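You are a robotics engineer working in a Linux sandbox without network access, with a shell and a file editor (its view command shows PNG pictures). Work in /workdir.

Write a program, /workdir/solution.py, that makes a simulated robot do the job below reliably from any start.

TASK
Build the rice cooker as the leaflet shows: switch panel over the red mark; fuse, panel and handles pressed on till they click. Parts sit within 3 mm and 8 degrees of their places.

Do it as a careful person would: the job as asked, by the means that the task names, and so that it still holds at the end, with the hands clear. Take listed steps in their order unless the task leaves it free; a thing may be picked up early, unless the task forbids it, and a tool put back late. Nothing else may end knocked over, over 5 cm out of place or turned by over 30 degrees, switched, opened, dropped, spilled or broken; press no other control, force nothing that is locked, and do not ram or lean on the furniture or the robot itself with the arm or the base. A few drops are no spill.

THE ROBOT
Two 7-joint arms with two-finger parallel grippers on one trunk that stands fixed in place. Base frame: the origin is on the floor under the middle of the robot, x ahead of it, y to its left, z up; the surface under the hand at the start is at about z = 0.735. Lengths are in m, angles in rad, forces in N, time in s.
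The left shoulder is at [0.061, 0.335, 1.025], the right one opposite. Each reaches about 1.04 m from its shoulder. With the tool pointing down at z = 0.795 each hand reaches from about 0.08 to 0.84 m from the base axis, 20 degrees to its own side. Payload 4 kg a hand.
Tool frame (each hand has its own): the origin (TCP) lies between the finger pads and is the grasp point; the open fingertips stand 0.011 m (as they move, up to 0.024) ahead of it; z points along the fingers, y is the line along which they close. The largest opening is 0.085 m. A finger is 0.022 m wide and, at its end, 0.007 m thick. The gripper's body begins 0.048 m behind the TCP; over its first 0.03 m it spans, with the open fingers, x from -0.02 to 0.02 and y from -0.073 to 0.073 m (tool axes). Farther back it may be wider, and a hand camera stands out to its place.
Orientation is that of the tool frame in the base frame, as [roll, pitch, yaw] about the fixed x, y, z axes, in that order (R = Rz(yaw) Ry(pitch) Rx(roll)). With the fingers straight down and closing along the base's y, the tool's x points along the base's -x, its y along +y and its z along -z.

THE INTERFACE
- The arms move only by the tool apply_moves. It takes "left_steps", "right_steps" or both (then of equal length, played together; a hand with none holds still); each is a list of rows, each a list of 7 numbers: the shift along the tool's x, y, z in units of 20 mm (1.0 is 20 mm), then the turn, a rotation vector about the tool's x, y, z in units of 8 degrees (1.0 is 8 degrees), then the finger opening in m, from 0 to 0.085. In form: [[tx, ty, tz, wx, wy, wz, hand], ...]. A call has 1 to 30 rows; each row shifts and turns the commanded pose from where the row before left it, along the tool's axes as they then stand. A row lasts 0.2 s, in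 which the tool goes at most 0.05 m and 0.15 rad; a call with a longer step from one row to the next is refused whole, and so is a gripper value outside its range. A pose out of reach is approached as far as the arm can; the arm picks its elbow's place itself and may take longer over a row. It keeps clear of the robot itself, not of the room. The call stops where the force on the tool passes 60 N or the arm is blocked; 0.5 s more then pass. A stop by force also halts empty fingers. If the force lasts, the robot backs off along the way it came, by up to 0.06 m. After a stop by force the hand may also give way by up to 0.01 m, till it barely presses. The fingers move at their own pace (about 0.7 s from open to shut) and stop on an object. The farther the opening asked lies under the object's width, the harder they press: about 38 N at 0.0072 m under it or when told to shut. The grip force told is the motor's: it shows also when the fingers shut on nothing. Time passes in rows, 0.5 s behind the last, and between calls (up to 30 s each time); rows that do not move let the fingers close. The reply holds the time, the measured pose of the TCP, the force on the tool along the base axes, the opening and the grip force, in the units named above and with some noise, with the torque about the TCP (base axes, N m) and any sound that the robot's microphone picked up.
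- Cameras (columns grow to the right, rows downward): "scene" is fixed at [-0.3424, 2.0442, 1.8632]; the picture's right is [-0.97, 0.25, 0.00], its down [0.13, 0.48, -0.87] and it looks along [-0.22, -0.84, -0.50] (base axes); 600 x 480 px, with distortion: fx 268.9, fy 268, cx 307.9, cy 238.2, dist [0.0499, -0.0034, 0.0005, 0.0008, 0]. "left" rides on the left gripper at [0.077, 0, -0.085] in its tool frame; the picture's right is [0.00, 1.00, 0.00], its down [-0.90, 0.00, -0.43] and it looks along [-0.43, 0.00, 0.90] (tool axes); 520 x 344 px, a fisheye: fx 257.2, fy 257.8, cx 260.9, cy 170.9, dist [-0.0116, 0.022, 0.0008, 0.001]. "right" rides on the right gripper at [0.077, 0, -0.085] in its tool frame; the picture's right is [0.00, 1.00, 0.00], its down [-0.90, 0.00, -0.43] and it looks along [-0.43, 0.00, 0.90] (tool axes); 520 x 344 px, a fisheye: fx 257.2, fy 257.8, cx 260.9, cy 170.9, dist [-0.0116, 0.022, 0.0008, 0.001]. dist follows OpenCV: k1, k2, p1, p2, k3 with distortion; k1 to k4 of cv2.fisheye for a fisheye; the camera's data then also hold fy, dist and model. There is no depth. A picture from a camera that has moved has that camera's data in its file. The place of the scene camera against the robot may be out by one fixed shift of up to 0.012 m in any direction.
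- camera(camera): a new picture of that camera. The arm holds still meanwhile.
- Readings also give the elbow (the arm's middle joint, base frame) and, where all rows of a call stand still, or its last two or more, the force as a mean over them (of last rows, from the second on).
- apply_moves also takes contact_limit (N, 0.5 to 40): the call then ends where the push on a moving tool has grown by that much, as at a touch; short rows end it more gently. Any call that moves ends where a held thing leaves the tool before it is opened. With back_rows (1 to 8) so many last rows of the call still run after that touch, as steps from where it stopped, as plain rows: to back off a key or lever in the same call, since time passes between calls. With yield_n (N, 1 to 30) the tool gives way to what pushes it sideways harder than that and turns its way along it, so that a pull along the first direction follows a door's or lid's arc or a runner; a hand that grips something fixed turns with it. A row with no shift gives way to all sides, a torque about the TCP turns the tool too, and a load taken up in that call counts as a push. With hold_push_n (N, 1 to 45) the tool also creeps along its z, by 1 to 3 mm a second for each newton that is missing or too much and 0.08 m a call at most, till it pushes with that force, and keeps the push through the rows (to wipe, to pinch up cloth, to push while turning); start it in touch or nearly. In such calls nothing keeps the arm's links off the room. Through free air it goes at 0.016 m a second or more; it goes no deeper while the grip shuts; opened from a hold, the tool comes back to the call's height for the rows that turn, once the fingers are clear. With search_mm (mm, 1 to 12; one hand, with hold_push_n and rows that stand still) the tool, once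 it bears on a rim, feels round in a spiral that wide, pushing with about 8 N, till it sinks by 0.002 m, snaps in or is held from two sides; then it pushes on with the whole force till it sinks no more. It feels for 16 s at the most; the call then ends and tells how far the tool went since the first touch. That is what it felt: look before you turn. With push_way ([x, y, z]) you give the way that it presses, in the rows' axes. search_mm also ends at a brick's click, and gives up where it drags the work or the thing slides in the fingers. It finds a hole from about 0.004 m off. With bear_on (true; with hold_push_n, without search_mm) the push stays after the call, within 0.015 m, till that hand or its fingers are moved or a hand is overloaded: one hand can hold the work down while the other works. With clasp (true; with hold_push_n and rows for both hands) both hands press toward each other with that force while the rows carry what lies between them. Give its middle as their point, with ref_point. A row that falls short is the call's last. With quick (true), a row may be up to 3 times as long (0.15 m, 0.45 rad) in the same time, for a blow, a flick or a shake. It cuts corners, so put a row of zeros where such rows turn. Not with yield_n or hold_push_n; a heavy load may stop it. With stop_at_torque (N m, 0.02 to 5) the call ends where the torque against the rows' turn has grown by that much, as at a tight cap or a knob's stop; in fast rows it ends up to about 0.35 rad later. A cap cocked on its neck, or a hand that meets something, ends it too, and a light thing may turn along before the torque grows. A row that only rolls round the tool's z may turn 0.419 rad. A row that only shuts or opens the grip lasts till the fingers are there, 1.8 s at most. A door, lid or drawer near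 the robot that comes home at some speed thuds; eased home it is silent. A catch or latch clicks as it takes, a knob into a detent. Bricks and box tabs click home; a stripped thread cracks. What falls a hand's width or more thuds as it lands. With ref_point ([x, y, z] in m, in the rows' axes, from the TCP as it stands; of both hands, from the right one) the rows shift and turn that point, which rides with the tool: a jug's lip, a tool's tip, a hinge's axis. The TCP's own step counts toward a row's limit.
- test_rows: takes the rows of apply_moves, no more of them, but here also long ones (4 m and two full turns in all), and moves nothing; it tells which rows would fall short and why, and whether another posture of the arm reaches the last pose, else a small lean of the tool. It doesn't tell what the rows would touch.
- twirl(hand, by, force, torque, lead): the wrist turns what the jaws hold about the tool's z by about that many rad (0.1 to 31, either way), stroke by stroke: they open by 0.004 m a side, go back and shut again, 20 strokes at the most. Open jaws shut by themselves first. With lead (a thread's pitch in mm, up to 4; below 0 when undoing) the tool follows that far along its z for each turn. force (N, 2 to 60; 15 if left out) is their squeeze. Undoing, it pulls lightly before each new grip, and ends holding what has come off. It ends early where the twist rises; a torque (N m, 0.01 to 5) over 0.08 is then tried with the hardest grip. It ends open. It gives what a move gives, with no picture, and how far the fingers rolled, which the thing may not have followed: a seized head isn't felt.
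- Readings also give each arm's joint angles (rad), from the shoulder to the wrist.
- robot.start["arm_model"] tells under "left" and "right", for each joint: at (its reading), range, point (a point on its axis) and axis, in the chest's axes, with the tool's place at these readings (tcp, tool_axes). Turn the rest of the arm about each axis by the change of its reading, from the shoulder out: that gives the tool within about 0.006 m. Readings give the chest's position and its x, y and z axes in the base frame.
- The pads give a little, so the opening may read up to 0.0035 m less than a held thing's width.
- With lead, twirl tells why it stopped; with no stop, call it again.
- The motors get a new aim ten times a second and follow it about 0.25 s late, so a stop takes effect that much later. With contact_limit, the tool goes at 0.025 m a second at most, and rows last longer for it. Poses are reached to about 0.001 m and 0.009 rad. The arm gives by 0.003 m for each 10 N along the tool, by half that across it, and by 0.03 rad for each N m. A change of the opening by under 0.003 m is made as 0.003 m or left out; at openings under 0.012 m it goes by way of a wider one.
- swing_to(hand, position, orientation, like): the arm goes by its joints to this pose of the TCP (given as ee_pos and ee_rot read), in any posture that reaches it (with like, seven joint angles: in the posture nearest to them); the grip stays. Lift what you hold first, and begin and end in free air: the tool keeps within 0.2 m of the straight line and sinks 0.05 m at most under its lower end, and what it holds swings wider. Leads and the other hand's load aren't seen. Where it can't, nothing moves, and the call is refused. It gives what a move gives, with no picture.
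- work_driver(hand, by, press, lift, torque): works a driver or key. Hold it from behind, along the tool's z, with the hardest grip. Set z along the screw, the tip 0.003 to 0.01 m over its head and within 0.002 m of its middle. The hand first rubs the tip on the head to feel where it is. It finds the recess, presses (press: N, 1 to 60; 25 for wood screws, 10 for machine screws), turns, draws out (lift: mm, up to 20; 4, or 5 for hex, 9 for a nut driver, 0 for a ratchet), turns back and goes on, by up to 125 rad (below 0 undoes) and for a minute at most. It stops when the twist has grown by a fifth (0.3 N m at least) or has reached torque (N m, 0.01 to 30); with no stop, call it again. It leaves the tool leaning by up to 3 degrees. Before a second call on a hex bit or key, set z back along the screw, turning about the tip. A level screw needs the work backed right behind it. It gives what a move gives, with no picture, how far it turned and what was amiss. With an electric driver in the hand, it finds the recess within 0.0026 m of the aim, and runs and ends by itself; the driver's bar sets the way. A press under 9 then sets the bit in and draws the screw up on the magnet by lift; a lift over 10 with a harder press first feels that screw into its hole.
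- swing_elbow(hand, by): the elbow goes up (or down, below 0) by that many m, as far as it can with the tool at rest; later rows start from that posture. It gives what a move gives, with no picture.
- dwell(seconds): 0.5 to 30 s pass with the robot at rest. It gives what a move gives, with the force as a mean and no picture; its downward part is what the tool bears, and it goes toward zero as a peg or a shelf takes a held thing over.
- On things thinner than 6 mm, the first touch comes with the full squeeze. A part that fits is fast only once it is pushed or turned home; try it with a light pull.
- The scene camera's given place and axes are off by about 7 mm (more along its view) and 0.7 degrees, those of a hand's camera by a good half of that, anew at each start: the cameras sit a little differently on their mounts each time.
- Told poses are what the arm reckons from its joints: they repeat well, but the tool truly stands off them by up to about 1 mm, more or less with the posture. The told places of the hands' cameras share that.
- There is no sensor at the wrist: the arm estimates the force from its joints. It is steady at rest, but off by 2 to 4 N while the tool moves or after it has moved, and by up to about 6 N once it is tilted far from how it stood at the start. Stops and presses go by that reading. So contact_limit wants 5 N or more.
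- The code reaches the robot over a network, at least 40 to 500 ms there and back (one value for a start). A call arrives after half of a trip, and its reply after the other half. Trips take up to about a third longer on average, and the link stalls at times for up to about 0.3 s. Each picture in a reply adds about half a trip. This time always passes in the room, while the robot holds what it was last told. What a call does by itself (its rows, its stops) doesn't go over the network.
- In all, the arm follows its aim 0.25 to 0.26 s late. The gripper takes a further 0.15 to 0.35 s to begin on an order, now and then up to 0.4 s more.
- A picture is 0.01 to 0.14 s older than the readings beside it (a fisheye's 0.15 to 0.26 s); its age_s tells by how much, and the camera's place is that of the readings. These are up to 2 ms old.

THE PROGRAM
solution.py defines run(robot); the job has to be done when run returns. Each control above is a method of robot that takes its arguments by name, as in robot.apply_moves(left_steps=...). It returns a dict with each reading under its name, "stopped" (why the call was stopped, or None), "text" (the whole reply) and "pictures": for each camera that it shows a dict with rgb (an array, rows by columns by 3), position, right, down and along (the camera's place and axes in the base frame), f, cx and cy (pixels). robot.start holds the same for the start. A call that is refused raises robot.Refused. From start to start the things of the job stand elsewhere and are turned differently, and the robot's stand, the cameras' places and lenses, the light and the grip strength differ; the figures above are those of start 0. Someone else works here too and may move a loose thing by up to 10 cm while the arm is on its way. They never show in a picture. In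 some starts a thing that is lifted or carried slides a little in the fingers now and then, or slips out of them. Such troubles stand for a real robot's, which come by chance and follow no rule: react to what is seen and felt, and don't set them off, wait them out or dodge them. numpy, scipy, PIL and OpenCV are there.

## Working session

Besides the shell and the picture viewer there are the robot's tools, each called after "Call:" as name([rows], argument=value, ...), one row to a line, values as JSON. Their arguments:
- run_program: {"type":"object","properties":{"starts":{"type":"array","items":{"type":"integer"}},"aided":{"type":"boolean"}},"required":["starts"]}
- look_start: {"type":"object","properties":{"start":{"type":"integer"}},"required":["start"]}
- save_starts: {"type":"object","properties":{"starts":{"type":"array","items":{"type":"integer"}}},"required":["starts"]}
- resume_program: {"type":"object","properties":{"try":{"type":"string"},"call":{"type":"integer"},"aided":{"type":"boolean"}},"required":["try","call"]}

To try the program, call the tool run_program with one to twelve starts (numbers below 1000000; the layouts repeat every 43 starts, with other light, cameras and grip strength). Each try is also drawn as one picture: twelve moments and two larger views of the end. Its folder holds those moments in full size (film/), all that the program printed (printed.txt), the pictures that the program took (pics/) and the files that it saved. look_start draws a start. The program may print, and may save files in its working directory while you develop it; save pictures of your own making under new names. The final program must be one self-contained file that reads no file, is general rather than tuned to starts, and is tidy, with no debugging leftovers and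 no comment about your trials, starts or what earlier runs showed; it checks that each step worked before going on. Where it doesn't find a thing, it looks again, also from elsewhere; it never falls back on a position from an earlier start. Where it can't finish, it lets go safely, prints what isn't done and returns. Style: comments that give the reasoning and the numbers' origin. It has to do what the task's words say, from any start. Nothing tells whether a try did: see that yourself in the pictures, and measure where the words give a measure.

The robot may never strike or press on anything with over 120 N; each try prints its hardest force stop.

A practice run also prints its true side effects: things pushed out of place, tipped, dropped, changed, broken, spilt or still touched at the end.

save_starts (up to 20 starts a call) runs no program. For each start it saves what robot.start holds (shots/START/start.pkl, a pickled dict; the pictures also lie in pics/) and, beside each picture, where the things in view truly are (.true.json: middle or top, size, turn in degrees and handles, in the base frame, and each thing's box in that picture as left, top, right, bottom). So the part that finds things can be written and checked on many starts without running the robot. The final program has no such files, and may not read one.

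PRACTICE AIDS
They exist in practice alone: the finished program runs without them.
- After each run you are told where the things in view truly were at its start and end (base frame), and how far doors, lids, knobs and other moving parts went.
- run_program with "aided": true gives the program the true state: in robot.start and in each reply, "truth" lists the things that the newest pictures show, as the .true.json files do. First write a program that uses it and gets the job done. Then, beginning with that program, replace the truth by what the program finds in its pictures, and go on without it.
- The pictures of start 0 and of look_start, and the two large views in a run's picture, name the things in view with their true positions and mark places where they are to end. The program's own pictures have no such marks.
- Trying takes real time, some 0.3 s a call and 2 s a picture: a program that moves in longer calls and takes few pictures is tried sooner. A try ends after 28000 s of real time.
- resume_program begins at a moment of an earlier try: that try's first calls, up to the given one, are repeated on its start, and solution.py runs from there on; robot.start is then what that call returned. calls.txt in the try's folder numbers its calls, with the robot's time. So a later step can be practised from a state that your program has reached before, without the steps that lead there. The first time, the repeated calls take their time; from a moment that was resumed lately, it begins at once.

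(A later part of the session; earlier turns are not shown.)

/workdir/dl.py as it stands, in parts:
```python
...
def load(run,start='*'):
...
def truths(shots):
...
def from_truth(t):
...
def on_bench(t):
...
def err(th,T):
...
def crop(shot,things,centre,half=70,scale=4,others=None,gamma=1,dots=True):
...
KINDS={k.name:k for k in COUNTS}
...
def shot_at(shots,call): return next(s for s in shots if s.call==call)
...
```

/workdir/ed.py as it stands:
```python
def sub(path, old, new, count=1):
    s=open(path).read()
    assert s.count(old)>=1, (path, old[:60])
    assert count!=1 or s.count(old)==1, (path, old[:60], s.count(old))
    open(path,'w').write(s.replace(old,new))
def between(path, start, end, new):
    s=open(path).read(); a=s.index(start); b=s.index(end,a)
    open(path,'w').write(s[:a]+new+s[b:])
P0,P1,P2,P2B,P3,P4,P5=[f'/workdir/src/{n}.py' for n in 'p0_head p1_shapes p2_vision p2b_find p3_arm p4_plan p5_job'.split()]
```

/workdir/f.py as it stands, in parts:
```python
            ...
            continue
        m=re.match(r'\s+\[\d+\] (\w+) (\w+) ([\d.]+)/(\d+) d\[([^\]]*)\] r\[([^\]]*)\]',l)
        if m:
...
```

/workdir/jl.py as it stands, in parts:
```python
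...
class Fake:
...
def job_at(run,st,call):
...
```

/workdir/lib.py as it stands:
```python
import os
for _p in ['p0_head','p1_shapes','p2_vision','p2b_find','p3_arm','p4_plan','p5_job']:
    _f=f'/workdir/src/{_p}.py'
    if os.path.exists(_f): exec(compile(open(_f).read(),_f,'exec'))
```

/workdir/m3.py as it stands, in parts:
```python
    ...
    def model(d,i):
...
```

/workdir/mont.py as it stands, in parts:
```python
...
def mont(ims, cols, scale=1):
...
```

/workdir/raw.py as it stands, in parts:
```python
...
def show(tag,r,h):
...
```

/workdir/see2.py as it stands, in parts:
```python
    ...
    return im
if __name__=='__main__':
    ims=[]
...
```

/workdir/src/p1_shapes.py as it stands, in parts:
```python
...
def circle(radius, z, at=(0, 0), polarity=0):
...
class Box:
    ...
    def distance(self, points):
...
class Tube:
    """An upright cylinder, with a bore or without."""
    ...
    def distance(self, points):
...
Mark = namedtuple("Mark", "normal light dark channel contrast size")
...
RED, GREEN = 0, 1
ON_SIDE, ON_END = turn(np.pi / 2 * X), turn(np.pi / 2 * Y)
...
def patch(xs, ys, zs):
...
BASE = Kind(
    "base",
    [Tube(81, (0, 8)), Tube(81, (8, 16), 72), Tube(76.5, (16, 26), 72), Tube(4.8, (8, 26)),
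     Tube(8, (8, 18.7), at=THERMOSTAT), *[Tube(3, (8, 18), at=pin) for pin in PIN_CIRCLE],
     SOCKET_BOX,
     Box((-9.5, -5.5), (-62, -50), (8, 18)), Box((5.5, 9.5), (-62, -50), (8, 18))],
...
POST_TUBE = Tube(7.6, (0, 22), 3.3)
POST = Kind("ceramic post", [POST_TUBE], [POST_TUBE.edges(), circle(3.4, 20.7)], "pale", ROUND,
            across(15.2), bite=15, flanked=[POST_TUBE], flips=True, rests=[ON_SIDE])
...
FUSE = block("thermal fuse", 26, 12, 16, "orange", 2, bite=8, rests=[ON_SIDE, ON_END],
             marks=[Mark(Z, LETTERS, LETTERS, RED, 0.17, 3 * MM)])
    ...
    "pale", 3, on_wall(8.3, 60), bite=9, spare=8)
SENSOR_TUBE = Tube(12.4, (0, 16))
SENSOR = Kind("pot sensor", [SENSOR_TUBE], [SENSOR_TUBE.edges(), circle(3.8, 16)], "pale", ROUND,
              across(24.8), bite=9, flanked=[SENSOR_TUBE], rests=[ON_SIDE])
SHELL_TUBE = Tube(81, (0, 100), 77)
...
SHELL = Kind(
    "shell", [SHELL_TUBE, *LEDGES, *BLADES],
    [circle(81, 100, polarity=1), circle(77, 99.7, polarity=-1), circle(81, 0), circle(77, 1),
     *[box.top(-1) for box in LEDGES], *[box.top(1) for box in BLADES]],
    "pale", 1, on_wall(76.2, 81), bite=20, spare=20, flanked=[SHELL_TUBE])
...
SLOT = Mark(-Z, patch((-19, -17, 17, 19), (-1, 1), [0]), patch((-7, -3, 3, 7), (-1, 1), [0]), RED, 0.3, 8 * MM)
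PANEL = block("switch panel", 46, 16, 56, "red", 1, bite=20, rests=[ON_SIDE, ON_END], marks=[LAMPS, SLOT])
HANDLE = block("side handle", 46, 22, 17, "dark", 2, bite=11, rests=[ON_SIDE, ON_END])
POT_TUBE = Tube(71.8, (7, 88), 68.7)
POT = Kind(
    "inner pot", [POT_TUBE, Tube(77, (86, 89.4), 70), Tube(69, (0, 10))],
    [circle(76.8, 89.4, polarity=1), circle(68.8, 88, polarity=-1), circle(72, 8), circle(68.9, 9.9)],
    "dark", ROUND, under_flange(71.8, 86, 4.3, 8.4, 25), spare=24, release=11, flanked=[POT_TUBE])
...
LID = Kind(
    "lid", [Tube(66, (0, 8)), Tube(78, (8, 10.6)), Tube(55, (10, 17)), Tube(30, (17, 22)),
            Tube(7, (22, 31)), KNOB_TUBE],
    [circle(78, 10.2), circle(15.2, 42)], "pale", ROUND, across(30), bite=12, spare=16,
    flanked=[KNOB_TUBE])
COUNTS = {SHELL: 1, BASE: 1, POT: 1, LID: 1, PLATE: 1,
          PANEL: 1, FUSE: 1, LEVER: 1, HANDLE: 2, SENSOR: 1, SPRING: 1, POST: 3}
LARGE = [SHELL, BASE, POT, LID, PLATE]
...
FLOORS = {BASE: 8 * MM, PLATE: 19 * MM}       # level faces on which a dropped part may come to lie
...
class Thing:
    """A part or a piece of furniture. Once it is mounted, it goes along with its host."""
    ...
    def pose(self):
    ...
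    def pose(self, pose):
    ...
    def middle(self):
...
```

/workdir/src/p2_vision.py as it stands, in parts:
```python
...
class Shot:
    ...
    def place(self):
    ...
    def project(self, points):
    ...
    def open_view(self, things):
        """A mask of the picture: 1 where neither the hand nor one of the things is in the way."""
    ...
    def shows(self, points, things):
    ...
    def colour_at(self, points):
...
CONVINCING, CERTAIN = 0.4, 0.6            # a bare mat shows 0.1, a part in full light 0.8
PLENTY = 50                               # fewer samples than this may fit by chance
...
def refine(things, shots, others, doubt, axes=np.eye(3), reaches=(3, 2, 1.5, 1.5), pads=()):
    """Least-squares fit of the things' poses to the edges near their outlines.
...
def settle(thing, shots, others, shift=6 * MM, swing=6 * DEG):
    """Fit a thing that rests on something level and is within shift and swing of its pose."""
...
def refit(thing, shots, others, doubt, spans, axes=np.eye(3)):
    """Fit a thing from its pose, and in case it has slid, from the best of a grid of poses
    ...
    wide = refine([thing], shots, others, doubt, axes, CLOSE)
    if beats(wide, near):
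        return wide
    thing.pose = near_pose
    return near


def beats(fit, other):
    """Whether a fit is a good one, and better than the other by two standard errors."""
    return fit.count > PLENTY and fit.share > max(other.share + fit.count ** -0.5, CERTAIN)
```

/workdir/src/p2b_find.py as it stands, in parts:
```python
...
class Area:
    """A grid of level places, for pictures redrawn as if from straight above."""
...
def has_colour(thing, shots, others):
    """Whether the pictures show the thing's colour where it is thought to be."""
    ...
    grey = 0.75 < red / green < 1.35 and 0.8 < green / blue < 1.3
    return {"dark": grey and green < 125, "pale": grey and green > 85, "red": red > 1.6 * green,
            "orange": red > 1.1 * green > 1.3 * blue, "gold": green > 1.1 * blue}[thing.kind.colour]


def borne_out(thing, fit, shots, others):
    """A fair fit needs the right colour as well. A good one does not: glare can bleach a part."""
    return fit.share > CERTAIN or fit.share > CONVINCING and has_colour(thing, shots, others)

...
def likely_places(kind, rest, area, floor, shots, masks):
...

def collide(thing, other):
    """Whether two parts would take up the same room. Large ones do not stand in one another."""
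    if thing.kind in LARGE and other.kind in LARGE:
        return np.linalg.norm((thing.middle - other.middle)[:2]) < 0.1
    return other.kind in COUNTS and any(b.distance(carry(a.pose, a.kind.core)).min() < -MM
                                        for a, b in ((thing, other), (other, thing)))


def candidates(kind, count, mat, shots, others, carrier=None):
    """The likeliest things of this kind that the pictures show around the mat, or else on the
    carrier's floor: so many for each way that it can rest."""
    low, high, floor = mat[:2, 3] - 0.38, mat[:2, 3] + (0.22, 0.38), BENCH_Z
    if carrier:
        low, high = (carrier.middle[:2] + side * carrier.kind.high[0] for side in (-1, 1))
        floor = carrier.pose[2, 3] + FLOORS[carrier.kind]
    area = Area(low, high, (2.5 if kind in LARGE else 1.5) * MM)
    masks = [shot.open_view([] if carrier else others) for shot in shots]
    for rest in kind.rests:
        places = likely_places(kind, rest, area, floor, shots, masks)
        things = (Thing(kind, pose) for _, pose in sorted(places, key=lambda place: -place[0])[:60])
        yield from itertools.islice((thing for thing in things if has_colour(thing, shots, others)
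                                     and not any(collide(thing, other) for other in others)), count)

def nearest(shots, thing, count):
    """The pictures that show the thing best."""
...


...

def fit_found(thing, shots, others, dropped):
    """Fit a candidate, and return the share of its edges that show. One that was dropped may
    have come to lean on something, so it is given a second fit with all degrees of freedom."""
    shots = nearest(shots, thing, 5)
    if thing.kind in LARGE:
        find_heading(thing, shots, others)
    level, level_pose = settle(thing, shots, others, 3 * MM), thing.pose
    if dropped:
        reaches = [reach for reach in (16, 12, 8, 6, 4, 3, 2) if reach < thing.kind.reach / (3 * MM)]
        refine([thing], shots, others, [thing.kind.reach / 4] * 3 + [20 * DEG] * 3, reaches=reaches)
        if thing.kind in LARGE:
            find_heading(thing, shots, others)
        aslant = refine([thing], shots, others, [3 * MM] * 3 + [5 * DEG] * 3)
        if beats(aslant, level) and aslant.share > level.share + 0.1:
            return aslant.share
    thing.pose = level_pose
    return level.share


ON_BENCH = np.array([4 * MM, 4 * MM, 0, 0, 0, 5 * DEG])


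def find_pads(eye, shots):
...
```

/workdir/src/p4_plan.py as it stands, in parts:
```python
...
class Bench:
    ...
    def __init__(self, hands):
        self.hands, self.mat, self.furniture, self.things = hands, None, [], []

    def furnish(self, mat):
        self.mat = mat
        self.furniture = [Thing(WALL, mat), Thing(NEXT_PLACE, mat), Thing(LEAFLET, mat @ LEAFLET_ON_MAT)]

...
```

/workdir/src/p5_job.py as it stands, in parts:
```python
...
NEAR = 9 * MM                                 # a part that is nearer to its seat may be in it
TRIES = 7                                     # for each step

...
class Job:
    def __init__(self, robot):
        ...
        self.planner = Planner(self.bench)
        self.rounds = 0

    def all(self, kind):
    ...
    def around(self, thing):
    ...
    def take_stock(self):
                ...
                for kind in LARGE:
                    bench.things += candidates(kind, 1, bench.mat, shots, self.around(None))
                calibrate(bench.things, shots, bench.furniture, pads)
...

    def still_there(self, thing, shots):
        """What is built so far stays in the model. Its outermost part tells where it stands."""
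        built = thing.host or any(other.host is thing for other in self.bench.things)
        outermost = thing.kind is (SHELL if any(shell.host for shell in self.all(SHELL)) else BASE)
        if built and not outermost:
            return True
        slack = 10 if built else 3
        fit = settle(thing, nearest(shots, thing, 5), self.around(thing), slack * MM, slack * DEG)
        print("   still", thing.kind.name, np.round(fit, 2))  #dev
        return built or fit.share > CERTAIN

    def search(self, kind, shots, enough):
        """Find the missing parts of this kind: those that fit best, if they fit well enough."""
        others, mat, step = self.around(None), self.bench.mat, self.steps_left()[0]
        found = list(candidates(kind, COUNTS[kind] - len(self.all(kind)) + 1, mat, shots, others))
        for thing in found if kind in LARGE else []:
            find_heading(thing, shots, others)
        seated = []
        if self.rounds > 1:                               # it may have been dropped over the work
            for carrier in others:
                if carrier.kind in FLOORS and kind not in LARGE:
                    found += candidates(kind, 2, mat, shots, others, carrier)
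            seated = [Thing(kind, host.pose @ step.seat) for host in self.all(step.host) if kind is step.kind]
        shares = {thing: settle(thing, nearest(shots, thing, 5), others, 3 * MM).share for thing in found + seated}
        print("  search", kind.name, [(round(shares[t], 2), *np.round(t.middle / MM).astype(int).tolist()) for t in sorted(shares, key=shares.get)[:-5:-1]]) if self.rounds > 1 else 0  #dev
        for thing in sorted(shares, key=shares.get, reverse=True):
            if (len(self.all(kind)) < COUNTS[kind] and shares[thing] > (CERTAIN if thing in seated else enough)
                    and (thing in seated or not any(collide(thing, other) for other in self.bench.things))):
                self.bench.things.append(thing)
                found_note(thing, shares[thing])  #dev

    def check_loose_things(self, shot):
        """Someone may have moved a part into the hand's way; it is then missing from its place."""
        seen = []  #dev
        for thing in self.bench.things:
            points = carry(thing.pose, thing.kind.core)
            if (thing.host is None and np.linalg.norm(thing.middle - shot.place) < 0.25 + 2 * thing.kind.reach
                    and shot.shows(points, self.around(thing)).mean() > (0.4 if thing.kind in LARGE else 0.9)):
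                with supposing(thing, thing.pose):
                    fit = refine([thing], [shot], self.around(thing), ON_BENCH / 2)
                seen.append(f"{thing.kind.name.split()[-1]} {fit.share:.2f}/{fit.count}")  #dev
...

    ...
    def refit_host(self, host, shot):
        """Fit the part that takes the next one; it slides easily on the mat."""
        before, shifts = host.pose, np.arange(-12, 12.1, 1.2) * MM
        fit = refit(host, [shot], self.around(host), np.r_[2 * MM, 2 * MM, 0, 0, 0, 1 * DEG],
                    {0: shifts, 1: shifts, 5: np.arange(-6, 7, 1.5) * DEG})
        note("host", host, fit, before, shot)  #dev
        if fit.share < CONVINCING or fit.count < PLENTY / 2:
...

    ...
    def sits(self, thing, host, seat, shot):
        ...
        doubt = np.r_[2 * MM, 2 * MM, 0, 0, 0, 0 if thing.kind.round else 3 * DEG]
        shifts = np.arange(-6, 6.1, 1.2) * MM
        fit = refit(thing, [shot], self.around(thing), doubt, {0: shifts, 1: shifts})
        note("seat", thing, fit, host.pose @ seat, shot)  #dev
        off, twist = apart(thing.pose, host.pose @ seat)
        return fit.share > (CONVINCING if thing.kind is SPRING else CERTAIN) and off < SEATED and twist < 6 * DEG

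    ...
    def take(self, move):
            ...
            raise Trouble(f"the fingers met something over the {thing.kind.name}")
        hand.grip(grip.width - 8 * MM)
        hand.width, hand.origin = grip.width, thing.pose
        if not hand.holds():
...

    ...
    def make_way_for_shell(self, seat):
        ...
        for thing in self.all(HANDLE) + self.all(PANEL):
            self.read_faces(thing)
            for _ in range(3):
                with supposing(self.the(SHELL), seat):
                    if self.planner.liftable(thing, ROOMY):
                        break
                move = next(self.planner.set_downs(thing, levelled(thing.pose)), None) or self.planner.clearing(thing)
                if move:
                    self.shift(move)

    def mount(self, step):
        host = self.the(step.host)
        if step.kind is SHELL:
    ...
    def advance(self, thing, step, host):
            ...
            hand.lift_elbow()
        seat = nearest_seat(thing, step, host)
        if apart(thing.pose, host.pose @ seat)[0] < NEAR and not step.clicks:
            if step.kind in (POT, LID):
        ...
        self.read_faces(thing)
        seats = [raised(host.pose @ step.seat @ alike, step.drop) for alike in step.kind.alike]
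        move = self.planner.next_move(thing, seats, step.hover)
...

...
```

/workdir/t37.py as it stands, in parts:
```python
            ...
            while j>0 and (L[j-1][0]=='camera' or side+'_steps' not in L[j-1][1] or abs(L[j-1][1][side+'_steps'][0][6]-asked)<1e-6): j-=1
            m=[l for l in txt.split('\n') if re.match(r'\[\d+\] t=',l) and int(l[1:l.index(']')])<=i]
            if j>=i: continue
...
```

View /workdir/v/a.png

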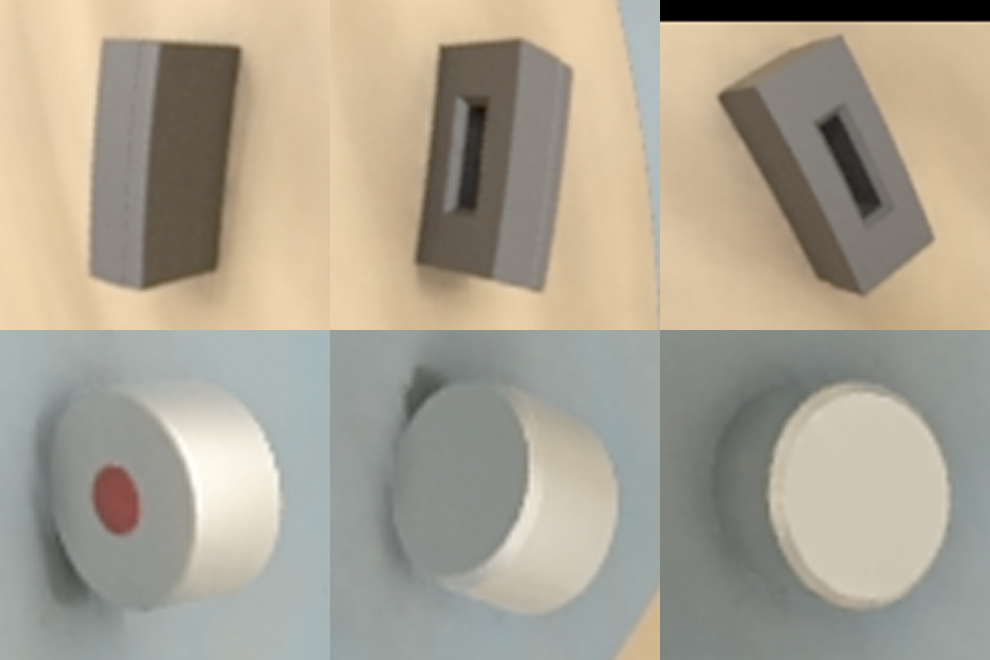

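```bash
cd /workdir && cat > e2.py <<'EOF'
from ed import *
sub(P1,'"dark", 2, bite=11, rests=[ON_SIDE, ON_END])','"dark", 2, bite=11, rests=[ON_SIDE, ON_END], marks=[SLOT])')
sub(P1,'''SENSOR_TUBE = Tube(12.4, (0, 16))
''','''SENSOR_TUBE = Tube(12.4, (0, 16))
DOT = Mark(Z, patch((-6, 6), (-6, 6), [16]), patch((-1, 1), (-1, 1), [16]), GREEN, 0.3, 7 * MM)
''')
sub(P1,"flanked=[SENSOR_TUBE], rests=[ON_SIDE])","flanked=[SENSOR_TUBE], rests=[ON_SIDE], marks=[DOT])")
between(P2B,"def collide(","def nearest(",'''def collide(thing, other):
    """Whether two parts would take up the same room. Large ones do not stand in one another."""
    if thing.kind in LARGE and other.kind in LARGE:
        return np.linalg.norm((thing.middle - other.middle)[:2]) < 0.1
    return other.kind in COUNTS and any(b.distance(carry(a.pose, a.kind.core)).min() < -MM
                                        for a, b in ((thing, other), (other, thing)))


def candidates(kind, count, corners, floor, shots, others):
    """The likeliest things of this kind that the pictures show on a level floor between two
    corners, clear of the others: so many for each way that it can rest."""
    area = Area(*corners, (2.5 if kind in LARGE else 1.5) * MM)
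    masks = [shot.open_view(others if floor == BENCH_Z else []) for shot in shots]
    for rest in kind.rests:
        places = likely_places(kind, rest, area, floor, shots, masks)
        things = (Thing(kind, pose) for _, pose in sorted(places, key=lambda place: -place[0])[:60])
        yield from itertools.islice((thing for thing in things if has_colour(thing, shots, others)
                                     and not any(collide(thing, other) for other in others)), count)


''')
sub(P4,'''        self.mat = mat
''','''        self.mat, self.corners = mat, mat[:2, 3] + np.array([(-0.38, -0.38), (0.22, 0.38)])
''')
sub(P4,"self.hands, self.mat, self.furniture, self.things = hands, None, [], []","""self.hands, self.furniture, self.things = hands, [], []
        self.mat = self.corners = None                    # the mat's pose, and the area to search""")
sub(P5,"candidates(kind, 1, bench.mat, shots, self.around(None))","candidates(kind, 1, bench.corners, BENCH_Z, shots, self.around(None))")
between(P5,"    def still_there(","    def check_loose_things(",'''    def still_there(self, thing, shots):
        """What is built so far stays in the model. Its outermost part tells where it stands."""
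        shots, others = nearest(shots, thing, 5), self.around(thing)
        if not (thing.host or any(other.host is thing for other in others)):
            fit = settle(thing, shots, others, 3 * MM, 3 * DEG)
            print("   still", thing.kind.name, np.round(fit, 2))  #dev
            return fit.share > CERTAIN
        if thing.kind is (SHELL if any(shell.host for shell in self.all(SHELL)) else BASE):
            before = thing.pose  #dev
            fit = refit(thing, shots, others, HOST_DOUBT, HOST_SPANS)
            note("still", thing, fit, before, shots[0])  #dev
        return True

    def landings(self, kind, shots):
        """Where a part may have come to lie if it was dropped over the work."""
        step, others = self.steps_left()[0], self.around(None)
        for other in others:
            corners = [other.middle[:2] - 0.1, other.middle[:2] + 0.1]
            if kind in LARGE and kind is step.kind and other.kind is step.host:
                yield from candidates(kind, 2, corners, (other.pose @ step.seat)[2, 3], shots, [])
            elif kind not in LARGE and other.kind in FLOORS:
                yield from candidates(kind, 2, corners, other.pose[2, 3] + FLOORS[other.kind], shots, others)

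    def search(self, kind, shots, enough):
        """Find the missing parts of this kind: those that fit best, if they fit well enough."""
        others, step, dropped = self.around(None), self.steps_left()[0], kind in self.dropped
        count = COUNTS[kind] - len(self.all(kind)) + 1
        found = list(candidates(kind, count, self.bench.corners, BENCH_Z, shots, others))
        found += self.landings(kind, shots) if dropped else []
        seated = [Thing(kind, host.pose @ step.seat) for host in self.all(step.host)
                  if dropped and kind is step.kind]
        shares = {thing: fit_found(thing, shots, others, dropped) for thing in found + seated}
        print("  search", kind.name, [(round(float(shares[t]), 2), *np.round(t.middle / MM).astype(int).tolist(), round(np.arccos(np.clip(t.pose[2, 2], -1, 1)) / DEG)) for t in sorted(shares, key=shares.get)[:-5:-1]]) if self.rounds > 1 else 0  #dev
        for thing in sorted(shares, key=shares.get, reverse=True):
            # What lies in or on the work overlaps it in the model, so it needs the better proof.
            if any(collide(thing, other) for other in self.bench.things):
                proven = ((thing in seated or kind in LARGE) and shares[thing] > CERTAIN
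                          and has_colour(thing, shots, others))
            else:
                proven = shares[thing] > (CERTAIN if thing in seated else enough)
            if proven and len(self.all(kind)) < COUNTS[kind]:
                self.bench.things.append(thing)
                found_note(thing, shares[thing])  #dev

''')
sub(P5,'''        self.rounds = 0
''','''        self.rounds = 0                                   # of pictures of the whole bench
        self.dropped = set()                              # the kinds that a hand has had hold of
''')
sub(P5,'''        hand.grip(grip.width - 8 * MM)
''','''        self.dropped.add(thing.kind)
        hand.grip(grip.width - 8 * MM)
''')
s=open(P5).read().replace('self.dropped','self.handled');open(P5,'w').write(s)
between(P5,"        before, shifts = host.pose, np.arange(-12",'        note("host"','''        before = host.pose
        fit = refit(host, [shot], self.around(host), HOST_DOUBT, HOST_SPANS)
''')
sub(P5,'''TRIES = 7 ''','''# How far the base or the shell is likely to be off, and how far they are looked for (see refit).
HOST_DOUBT = np.r_[2 * MM, 2 * MM, 0, 0, 0, 1 * DEG]
HOST_SPANS = {0: np.linspace(-12, 12, 21) * MM, 1: np.linspace(-12, 12, 21) * MM, 5: np.linspace(-6, 6, 9) * DEG}
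TRIES = 7 ''')
sub(P5,'''        shifts = np.arange(-6, 6.1, 1.2) * MM
        fit = refit(thing, [shot], self.around(thing), doubt, {0: shifts, 1: shifts})
''','''        shifts, swings = np.linspace(-6, 6, 11) * MM, np.linspace(-15, 15, 13) * DEG
        fit = refit(thing, [shot], self.around(thing), doubt,
                    {0: shifts, 1: shifts, 5: [0] if thing.kind.round else swings})
''')
sub(P5,"off < SEATED and twist < 6 * DEG","off < SEATED and twist < 5 * DEG")
between(P5,"        seat = nearest_seat(thing, step, host)\n        if apart","        seats = [raised",'''        self.read_faces(thing)
        seat = nearest_seat(thing, step, host)
        off, twist = apart(thing.pose, host.pose @ seat)
        if off < NEAR and twist < 8 * DEG and abs(thing.pose[2, 2]) > np.cos(3 * DEG) and not step.clicks:
            if step.kind in (POT, LID):
                return self.centre(thing, host) < 2 * CENTRED
            # A second opinion, from elsewhere.
            shot = self.look_down(thing, 90) if step.kind in LARGE else self.look_at(thing, Z)
            if shot and self.sits(thing, host, seat, shot):
                return True
''')
EOF
python e2.py && cat > t41.py <<'EOF'
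from jl import *
import lib,sys,builtins
lib.found_note=lambda t,s:print('  found',t.kind.name,round(s,2),np.round(t.middle/MM),np.round(t.pose[2,:3],2))
lib.note=lambda tag,t,fit,b,*a:print('  ',tag,t.kind.name,np.round(fit,2),np.round((t.pose-b)[:3,3]/MM,1),np.round(apart(t.pose,b)[1]/DEG,1))
for a in sys.argv[1:]:
    run,st=map(int,a.split(':'))
    L,shots=load(run,st);lines=open(f'runs/{run:03d}_start{st}/dev.txt').read().split('\n')
    import re
    for i,l in enumerate(lines):
        if 'slipped' not in l: continue
        kind=KINDS[l[4:l.index(' has')]]
        c0=max(int(m.group(1)) for x in lines[:i] for m in [re.search(r'\[(\d+)\]',x)] if m)
        sv=[s for s in shots if s.call>c0 and abs(s.tool[2,3]-.975)<.004][:8]
        job,_,sh=job_at(run,st,c0);sv=[shot_at(sh,s.call) for s in sv]
        m=[x for x in lines[:i] if re.match(r'\[\d+\] t=',x)][-1]
        p=np.array(list(map(float,re.findall(r'\[([^\]]*)\]',m)[1].split())))*MM
        job.bench.things.remove(min([t for t in job.all(kind) if not t.host],key=lambda t:np.linalg.norm(t.middle-p)))
        job.handled={kind};job.rounds=2
        T=[t for s in sv for t in s.truth if NAMES.get(t['name']) is kind]
        print(a,kind.name,{(tuple(np.round(np.array(t['centre'])/MM).astype(int).tolist()),t['tilt'],t['yaw']) for t in T})
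        t0=time.time()
        for t in job.bench.things:
            if t.kind in(BASE,SHELL) and (t.host or t.kind is BASE):job.still_there(t,sv)
        job.search(kind,sv,CERTAIN);print('  t',round(time.time()-t0))
EOF
python t41.py 21:44 21:45 21:47 21:50 21:51 21:53 21:58 21:60 21:61 21:62 2>&1 | cut -c1-170
```

```text
21:44 ceramic post {((594, -121, 754), 0, 57.0), ((366, -95, 746), 0, 35.0), ((392, -32, 746), 0, 78.0)}
   still base [   0.83 1709.  ]
  search ceramic post [(0.82, 593, -120, 754, 0), (0.81, 593, -120, 754, 0), (0.37, 352, 167, 762, 90), (0.36, 419, 184, 765, 0)]
  found ceramic post 0.82 [ 593. -120.  754.] [0. 0. 1.]
  t 3
21:44 side handle {((586, -191, 786), 7, 137.0), ((506, 7, 744), 0, 104.0)}
   still shell [   0.81 1352.  ] [-0.1 -1.1  0. ] 0.2
  search side handle [(0.73, 584, -191, 782, 0), (0.67, 642, -213, 761, 5), (0.56, 584, -191, 785, 90), (0.5, 569, -98, 785, 90)]
  found side handle 0.73 [ 584. -191.  782.] [0. 0. 1.]
  t 8
21:44 switch panel {((596, -255, 788), 0, 1.0)}
   still shell [   0.68 1467.  ] [ 0.2 -0.2  0. ] 0.2
  search switch panel [(0.81, 596, -254, 787, 0), (0.43, 591, -256, 797, 90)]
  found switch panel 0.81 [ 596. -254.  787.] [0. 0. 1.]
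  t 8
21:45 ceramic post {((405, 75, 746), 0, 158.0), ((752, -171, 746), 0, 128.0), ((678, -86, 754), 0, -113.0)}
   still base [   0.74 1640.  ]
  search ceramic post [(0.77, 677, -85, 754, 0), (0.77, 677, -85, 754, 0), (0.64, 656, 252, 743, 90), (0.34, 510, 115, 762, 90)]
  found ceramic post 0.77 [677. -85. 754.] [0. 0. 1.]
  t 3
21:45 heating plate {((636, -89, 764), 0, 155.0)}
   still base [   0.34 3282.  ] [-0.8  1.3  0. ] 0.4
  search heating plate [(0.72, 635, -87, 764, 0), (0.72, 635, -87, 764, 0)]
  found heating plate 0.72 [635. -87. 764.] [0. 0. 1.]
  t 4
21:45 pot sensor {((514, -172, 743), 180, 83.0)}
   still base [   0.74 2177.  ] [ 0.2 -0.1  0. ] 0.9
  search pot sensor [(0.72, 513, -171, 743, 0), (0.64, 633, -88, 771, 0), (0.57, 634, -93, 782, 0), (0.53, 515, -169, 747, 90)]
  found pot sensor 0.72 [ 513. -171.  743.] [0. 0. 1.]
  t 4
21:47 thermal fuse {((677, -183, 752), 0, -95.0)}
   still base [   0.66 2319.  ] [ 0.8 -0.3  0. ] 0.2
  search thermal fuse [(0.84, 677, -183, 751, 0), (0.35, 473, -303, 741, 90), (0.29, 478, -305, 748, 90), (0.24, 387, -350, 741, 90)]
  found thermal fuse 0.84 [ 677. -183.  751.] [0. 0. 1.]
  t 6
21:47 switch arm {((549, -164, 739), 0, -26.0)}
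   still base [   0.81 2652.  ] [0.2 0.1 0. ] 0.1
  search switch arm [(0.91, 562, -139, 739, 0), (0.65, 568, -146, 735, 85), (0.38, 513, 115, 758, 0), (0.27, 577, 139, 758, 0)]
  found switch arm 0.91 [ 562. -139.  739.] [0. 0. 1.]
  t 7
21:47 switch panel {((448, -66, 743), 90, 68.0)}
   still shell [   0.65 1794.  ] [-1.2 -0.4  0. ] 0.7
  search switch panel [(0.79, 449, -68, 743, 90), (0.38, 570, -133, 787, 0), (0.29, 463, -58, 758, 90), (0.19, 456, -79, 758, 90)]
  found switch panel 0.79 [449. -68. 743.] [0. 1. 0.]
  t 8
21:47 switch panel {((568, -131, 788), 0, -96.0)}
   still shell [   0.71 1553.  ] [ 0.1 -0.6  0. ] 0.2
  search switch panel [(0.76, 571, -133, 787, 0), (0.73, 572, -133, 786, 1), (0.45, 573, -127, 797, 90)]
  found switch panel 0.76 [ 571. -133.  787.] [0. 0. 1.]
  t 8
21:50 shell {((607, -106, 801), 0, -89.0)}
   still base [   0.66 2271.  ] [-0.6 -0.4  0. ] 0.2
  search shell [(0.82, 615, -107, 801, 0), (0.82, 615, -107, 801, 0)]
  found shell 0.82 [ 615. -107.  801.] [0. 0. 1.]
  t 11
21:50 switch panel {((525, -122, 788), 0, -77.0)}
   still shell [   0.69 1487.  ] [-0.7 -0.1  0. ] 0.3
  search switch panel [(0.88, 525, -121, 787, 0), (0.64, 525, -120, 787, 99)]
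  found switch panel 0.88 [ 525. -121.  787.] [0. 0. 1.]
  t 9
21:51 heating plate {((662, -94, 771), 8, 41.0)}
   still base [   0.35 3106.  ] [-1.3 -0.6  0. ] 0.3
  search heating plate [(0.89, 662, -95, 771, 9), (0.88, 662, -95, 771, 9)]
  found heating plate 0.89 [662. -95. 771.] [-0.14  0.07  0.99]
  t 4
21:51 pot sensor {((837, -136, 743), 0, -51.0)}
   still base [   0.79 2224.  ] [-1.2 -1.4  0. ] 1.1
  search pot sensor [(0.78, 836, -137, 743, 0), (0.73, 665, -93, 771, 0), (0.55, 840, -136, 747, 90), (0.32, 710, -85, 786, 90)]
  found pot sensor 0.78 [ 836. -137.  743.] [0. 0. 1.]
  t 4
21:51 lid {((666, -93, 877), 0, -95.0)}
   still shell [   0.45 2413.  ] [-1.2  0.1  0. ] 0.0
  search lid [(0.79, 665, -94, 875, 0), (0.79, 665, -94, 875, 0)]
  found lid 0.79 [665. -94. 875.] [0. 0. 1.]
  t 2
21:53 heating plate {((613, -104, 764), 0, -93.0)}
   still base [   0.36 3268.  ] [-0.3 -0.9  0. ] 0.1
  search heating plate [(0.92, 613, -105, 764, 0), (0.91, 613, -105, 764, 0), (0.13, 698, -233, 744, 0)]
  found heating plate 0.92 [ 613. -105.  764.] [0. 0. 1.]
  t 5
21:53 shell {((649, 12, 805), 15, -90.0)}
   still base [   0.72 2311.  ] [1.2 0.1 0. ] 0.4
  search shell [(0.87, 659, 11, 804, 16), (0.16, 614, -106, 801, 0), (0.12, 639, -108, 801, 0)]
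  found shell 0.87 [659.  11. 804.] [ 0.25 -0.09  0.96]
  t 15
21:58 sensor spring {((621, -103, 757), 0, -1.0)}
   still base [   0.9 3127. ] [-0.9  0.1  0. ] 0.1
  search sensor spring [(0.84, 621, -103, 758, 15), (0.24, 428, -330, 743, 90), (0.17, 427, -245, 743, 90)]
  found sensor spring 0.84 [ 621. -103.  758.] [-0.15 -0.22  0.96]
  t 3
21:58 pot sensor {((622, -103, 771), 0, 17.0)}
   still base [   0.76 2278.  ] [-0.3 -0.1  0. ] 0.3
  search pot sensor [(0.97, 621, -102, 771, 5), (0.95, 622, -103, 771, 0), (0.36, 428, -134, 747, 90), (0.34, 427, -358, 747, 90)]
  found pot sensor 0.97 [ 621. -102.  771.] [-0.01  0.09  1.  ]
  t 4
21:60 heating plate {((568, -49, 752), 15, 152.0)}
   still base [   0.69 3164.  ] [-0.6  0.2  0. ] 0.3
  search heating plate [(0.78, 568, -50, 750, 15), (0.77, 568, -50, 750, 15), (0.38, 669, -108, 764, 0)]
  found heating plate 0.78 [568. -50. 750.] [ 0.2  -0.18  0.96]
  t 5
21:61 sensor spring {((511, -61, 741), 0, -156.0)}
   still base [   0.8 3032. ] [-1.1  0.   0. ] 0.1
  search sensor spring [(0.72, 511, -63, 741, 0), (0.44, 509, -63, 743, 90), (0.38, 309, 65, 741, 0), (0.34, 508, -64, 751, 90)]
  found sensor spring 0.72 [511. -63. 741.] [0. 0. 1.]
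  t 3
21:61 pot sensor {((699, -17, 743), 180, -169.0)}
   still base [   0.79 2284.  ] [-0.7  0.1  0. ] 1.1
  search pot sensor [(0.79, 698, -17, 743, 0), (0.74, 605, -123, 767, 9), (0.68, 605, -122, 771, 0), (0.52, 794, 117, 743, 0)]
  found pot sensor 0.79 [698. -17. 743.] [0. 0. 1.]
  t 5
21:61 side handle {((630, -216, 831), 0, 104.0), ((451, -195, 744), 0, -100.0)}
   still shell [   0.73 1511.  ] [ 0.5 -0.   0. ] 0.8
  search side handle [(0.85, 630, -216, 831, 4), (0.67, 532, 3, 735, 19), (0.62, 637, -66, 748, 132), (0.41, 628, -64, 785, 90)]
  found side handle 0.85 [ 630. -216.  831.] [-0.   -0.07  1.  ]
  t 8
21:62 ceramic post {((392, -198, 746), 0, 97.0), ((385, -107, 746), 0, -118.0), ((577, -168, 746), 0, 129.0)}
   still base [   0.8 1486. ]
  search ceramic post [(0.83, 576, -168, 746, 0), (0.62, 687, 250, 743, 90), (0.39, 505, 130, 762, 90), (0.32, 521, 156, 762, 90)]
  found ceramic post 0.83 [ 576. -168.  746.] [0. 0. 1.]
  t 3
21:62 switch arm {((693, -70, 751), 90, 105.0)}
   still base [   0.82 2544.  ] [-1.9  0.   0. ] 0.1
  search switch arm [(0.87, 691, -98, 751, 93), (0.62, 502, 184, 735, 27), (0.32, 445, 102, 739, 0), (0.3, 514, 141, 758, 0)]
  found switch arm 0.62 [502. 184. 735.] [ 0.43 -0.14  0.89]
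  t 7
```

```bash
cd /workdir && cat > t38.py <<'EOF'
from jl import *
ims=[]
for st,c in ((45,(656,252,743)),(62,(687,250,743)),(62,(502,184,735)),(61,(532,3,735))):
    L,shots=load(21,st)
    c=np.array(c)*MM
    best=sorted(shots[:11],key=lambda s:np.linalg.norm(s.project(c)-[260,150]))[:1]
    for s in best:
        im=crop(s,[],c,half=50,scale=3,gamma=.8);cv2.circle(im,(150,150),30,(0,0,255),1);ims.append(im)
cv2.imwrite('v/a.png',mont(ims,4))
EOF
python t38.py
```

```text
(no output)
```

View /workdir/v/a.png

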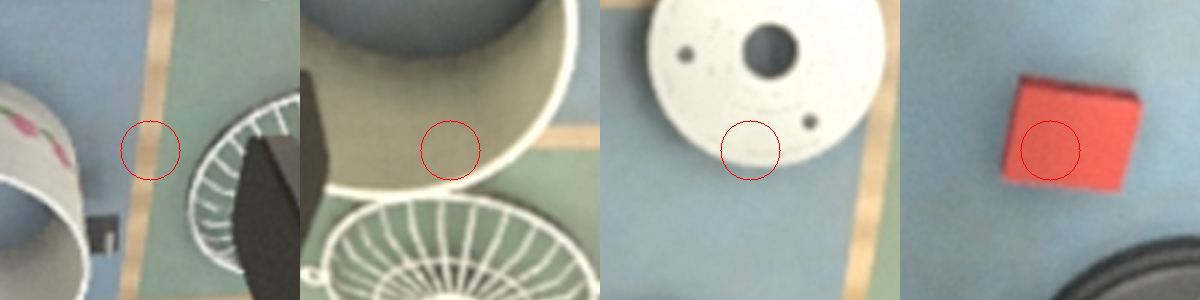

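```bash
cd /workdir && cat > e3.py <<'EOF'
from ed import *
between(P2B,"def fit_found(","ON_BENCH =",'''def fit_found(thing, shots, others, dropped):
    """Fit a candidate, and return the share of its edges that show. A dropped one may have come
    to lean on something; the smallest parts are too stubby for that."""
    shots = nearest(shots, thing, 5)
    if thing.kind in LARGE:
        find_heading(thing, shots, others)
    level, level_pose = settle(thing, shots, others, 3 * MM), thing.pose
    if dropped and thing.kind.reach > 20 * MM:
        reaches = [reach for reach in (16, 12, 8, 6, 4, 3, 2) if reach < thing.kind.reach / (3 * MM)]
        refine([thing], shots, others, [thing.kind.reach / 4] * 3 + [20 * DEG] * 3, reaches=reaches)
        if thing.kind in LARGE:
            find_heading(thing, shots, others)
        aslant = refine([thing], shots, others, [3 * MM] * 3 + [5 * DEG] * 3)
        # So free a fit finds some edges anywhere, so it has to be far better, and above the bench.
        if (aslant.share > max(level.share, CERTAIN) + 0.1 and aslant.count > PLENTY
                and carry(thing.pose, thing.kind.skin)[:, 2].min() > BENCH_Z - 3 * MM):
            return aslant.share
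    thing.pose = level_pose
    return level.share


''')
between(P2,"    if beats(wide, near):","    thing.pose = near_pose",'''    # Two standard errors of a share are one over the root of the count at the most.
    if wide.count > PLENTY and wide.share > max(near.share + wide.count ** -0.5, CERTAIN):
        return wide
''')
s=open(P2).read();open(P2,'w').write(s[:s.index('\n\ndef beats(')])
sub(P1,"circle(3.8, 16)]","circle(3.8, 16, polarity=-1)]")
EOF
python e3.py && tail -3 src/p2_vision.py && cat > t42.py <<'EOF'
# first surveys offline
from jl import *
import lib,sys,multiprocessing as mp,io,contextlib
def one(d):
    cv2.setNumThreads(1)
    run,st=int(d[5:8]),int(d.split('start')[1])
    L,shots=load(run,st);job=Job(Fake(L[0][2]))
    eyes={h.side:h.eye for h in job.hands}
    for s in shots:s.eye=eyes[s.side]
    sv=[s for s in shots if s.call>0][:16];out=[]
    def around():
        r=[sv.pop(0) for _ in range(8)];job.rounds+=1;return r
    T=truths(shots[:10]);job.look_around=around
    cols={}
    def found(t,s):
        p=carry(t.pose,t.kind.core);o=job.around(t)
        c=np.median([np.median(x.colour_at(p[m]),axis=0) for x in shots[:10] for m in [x.shows(p,o)] if m.mean()>.3],axis=0)+4
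        cols[t]=(round(s,2),round(c[0]/c[2],2))
    lib.found_note=found;lib.note=lambda *a:0
    with contextlib.redirect_stdout(io.StringIO()):
        try: job.take_stock()
        except Exception as e: out.append(repr(e))
    TT=[on_bench(from_truth(t)) for t in T]
    for t in job.bench.things:
        try:
            e,a=err(t,TT)
            if np.linalg.norm(e)>4.5 or abs(t.pose[2,2])<.9 and t.kind not in(FUSE,PANEL): out.append(f'BAD {t.kind.name} {np.round(e)} {cols.get(t)}')
        except ValueError: pass
    return d[5:],job.rounds,len(job.bench.things),out,[(t.kind.name,*c) for t,c in cols.items()]
if __name__=='__main__':
    ds=sorted(d for p in sys.argv[1:] for d in glob.glob(f'runs/{p}_start*'))
    with mp.Pool(6) as p: R=p.map(one,ds)
    by={}
    for r in R:
        if r[1]>1 or r[3] or r[2]!=15: print(r[:4])
        for n,s,w in r[4]: by.setdefault(n,[]).append((s,w))
    for n,v in by.items(): v=np.array(v);print(n,len(v),'share',np.percentile(v[:,0],[0,10,50]),'r/b',v[:,1].min(),v[:,1].max())
EOF
nproc; time python t42.py 018 019 020 021
```

```text
        return wide
    thing.pose = near_pose
    return near
2
('018_start9', 2, 15, [])
('021_start44', 2, 15, [])
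('021_start47', 2, 15, [])
('021_start61', 2, 15, [])
switch panel 36 share [0.76  0.805 0.9  ] r/b 1.5 2.99
thermal fuse 36 share [0.73 0.85 0.9 ] r/b 1.64 3.18
switch arm 36 share [0.7   0.795 0.9  ] r/b 0.77 1.02
side handle 72 share [0.68 0.82 0.93] r/b 0.86 0.99
pot sensor 37 share [0.56  0.752 0.86 ] r/b 0.88 1.15
sensor spring 36 share [0.64  0.67  0.765] r/b 1.42 2.38
ceramic post 109 share [0.53  0.788 0.87 ] r/b 0.85 1.29
base 1 share [0.53 0.53 0.53] r/b 0.93 0.93
real	7m36.771s
user	14m32.336s
sys	0m13.276s
```

```bash
cd /workdir && cat > e4.py <<'EOF'
from ed import *
sub(P1,'circle(3.4, 20.7)], "pale"','circle(3.4, 20.7)], "white"')
sub(P2B,'''    return {"dark": grey and green < 125, "pale": grey and green > 85, "red": red > 1.6 * green,
            "orange": red > 1.1 * green > 1.3 * blue, "gold": green > 1.1 * blue}[thing.kind.colour]
''','''    return {"dark": grey and green < 125,
            "pale": grey and green > 85,
            "white": grey and green > 85 and red < 1.38 * blue,       # unlike a strip of bare wood
            "red": red > 1.6 * green,
            "orange": red > 1.1 * green > 1.3 * blue,
            "gold": green > 1.1 * blue}[thing.kind.colour]
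''')
EOF
python e4.py; python t41.py 21:45 21:62 2>&1 | grep "search\|found" | cut -c1-170; cp x_drop.py src/x.py; sh b.sh x
```

```text
  search ceramic post [(0.77, 677, -85, 754, 0), (0.77, 677, -85, 754, 0), (0.64, 656, 252, 743, 90), (0.34, 510, 115, 762, 90)]
  found ceramic post 0.77 [677. -85. 754.] [0. 0. 1.]
  search heating plate [(0.72, 635, -87, 764, 0), (0.72, 635, -87, 764, 0)]
  found heating plate 0.72 [635. -87. 764.] [0. 0. 1.]
  search pot sensor [(0.72, 513, -171, 743, 0), (0.59, 633, -88, 771, 0), (0.56, 634, -92, 782, 0), (0.45, 515, -169, 747, 90)]
  found pot sensor 0.72 [ 513. -171.  743.] [0. 0. 1.]
  search ceramic post [(0.83, 576, -168, 746, 0), (0.62, 687, 250, 743, 90), (0.39, 505, 130, 762, 90), (0.32, 521, 156, 762, 90)]
  found ceramic post 0.83 [ 576. -168.  746.] [0. 0. 1.]
  search switch arm [(0.87, 691, -98, 751, 93), (0.36, 520, 163, 758, 0), (0.32, 445, 102, 739, 0), (0.3, 514, 141, 758, 0)]
```

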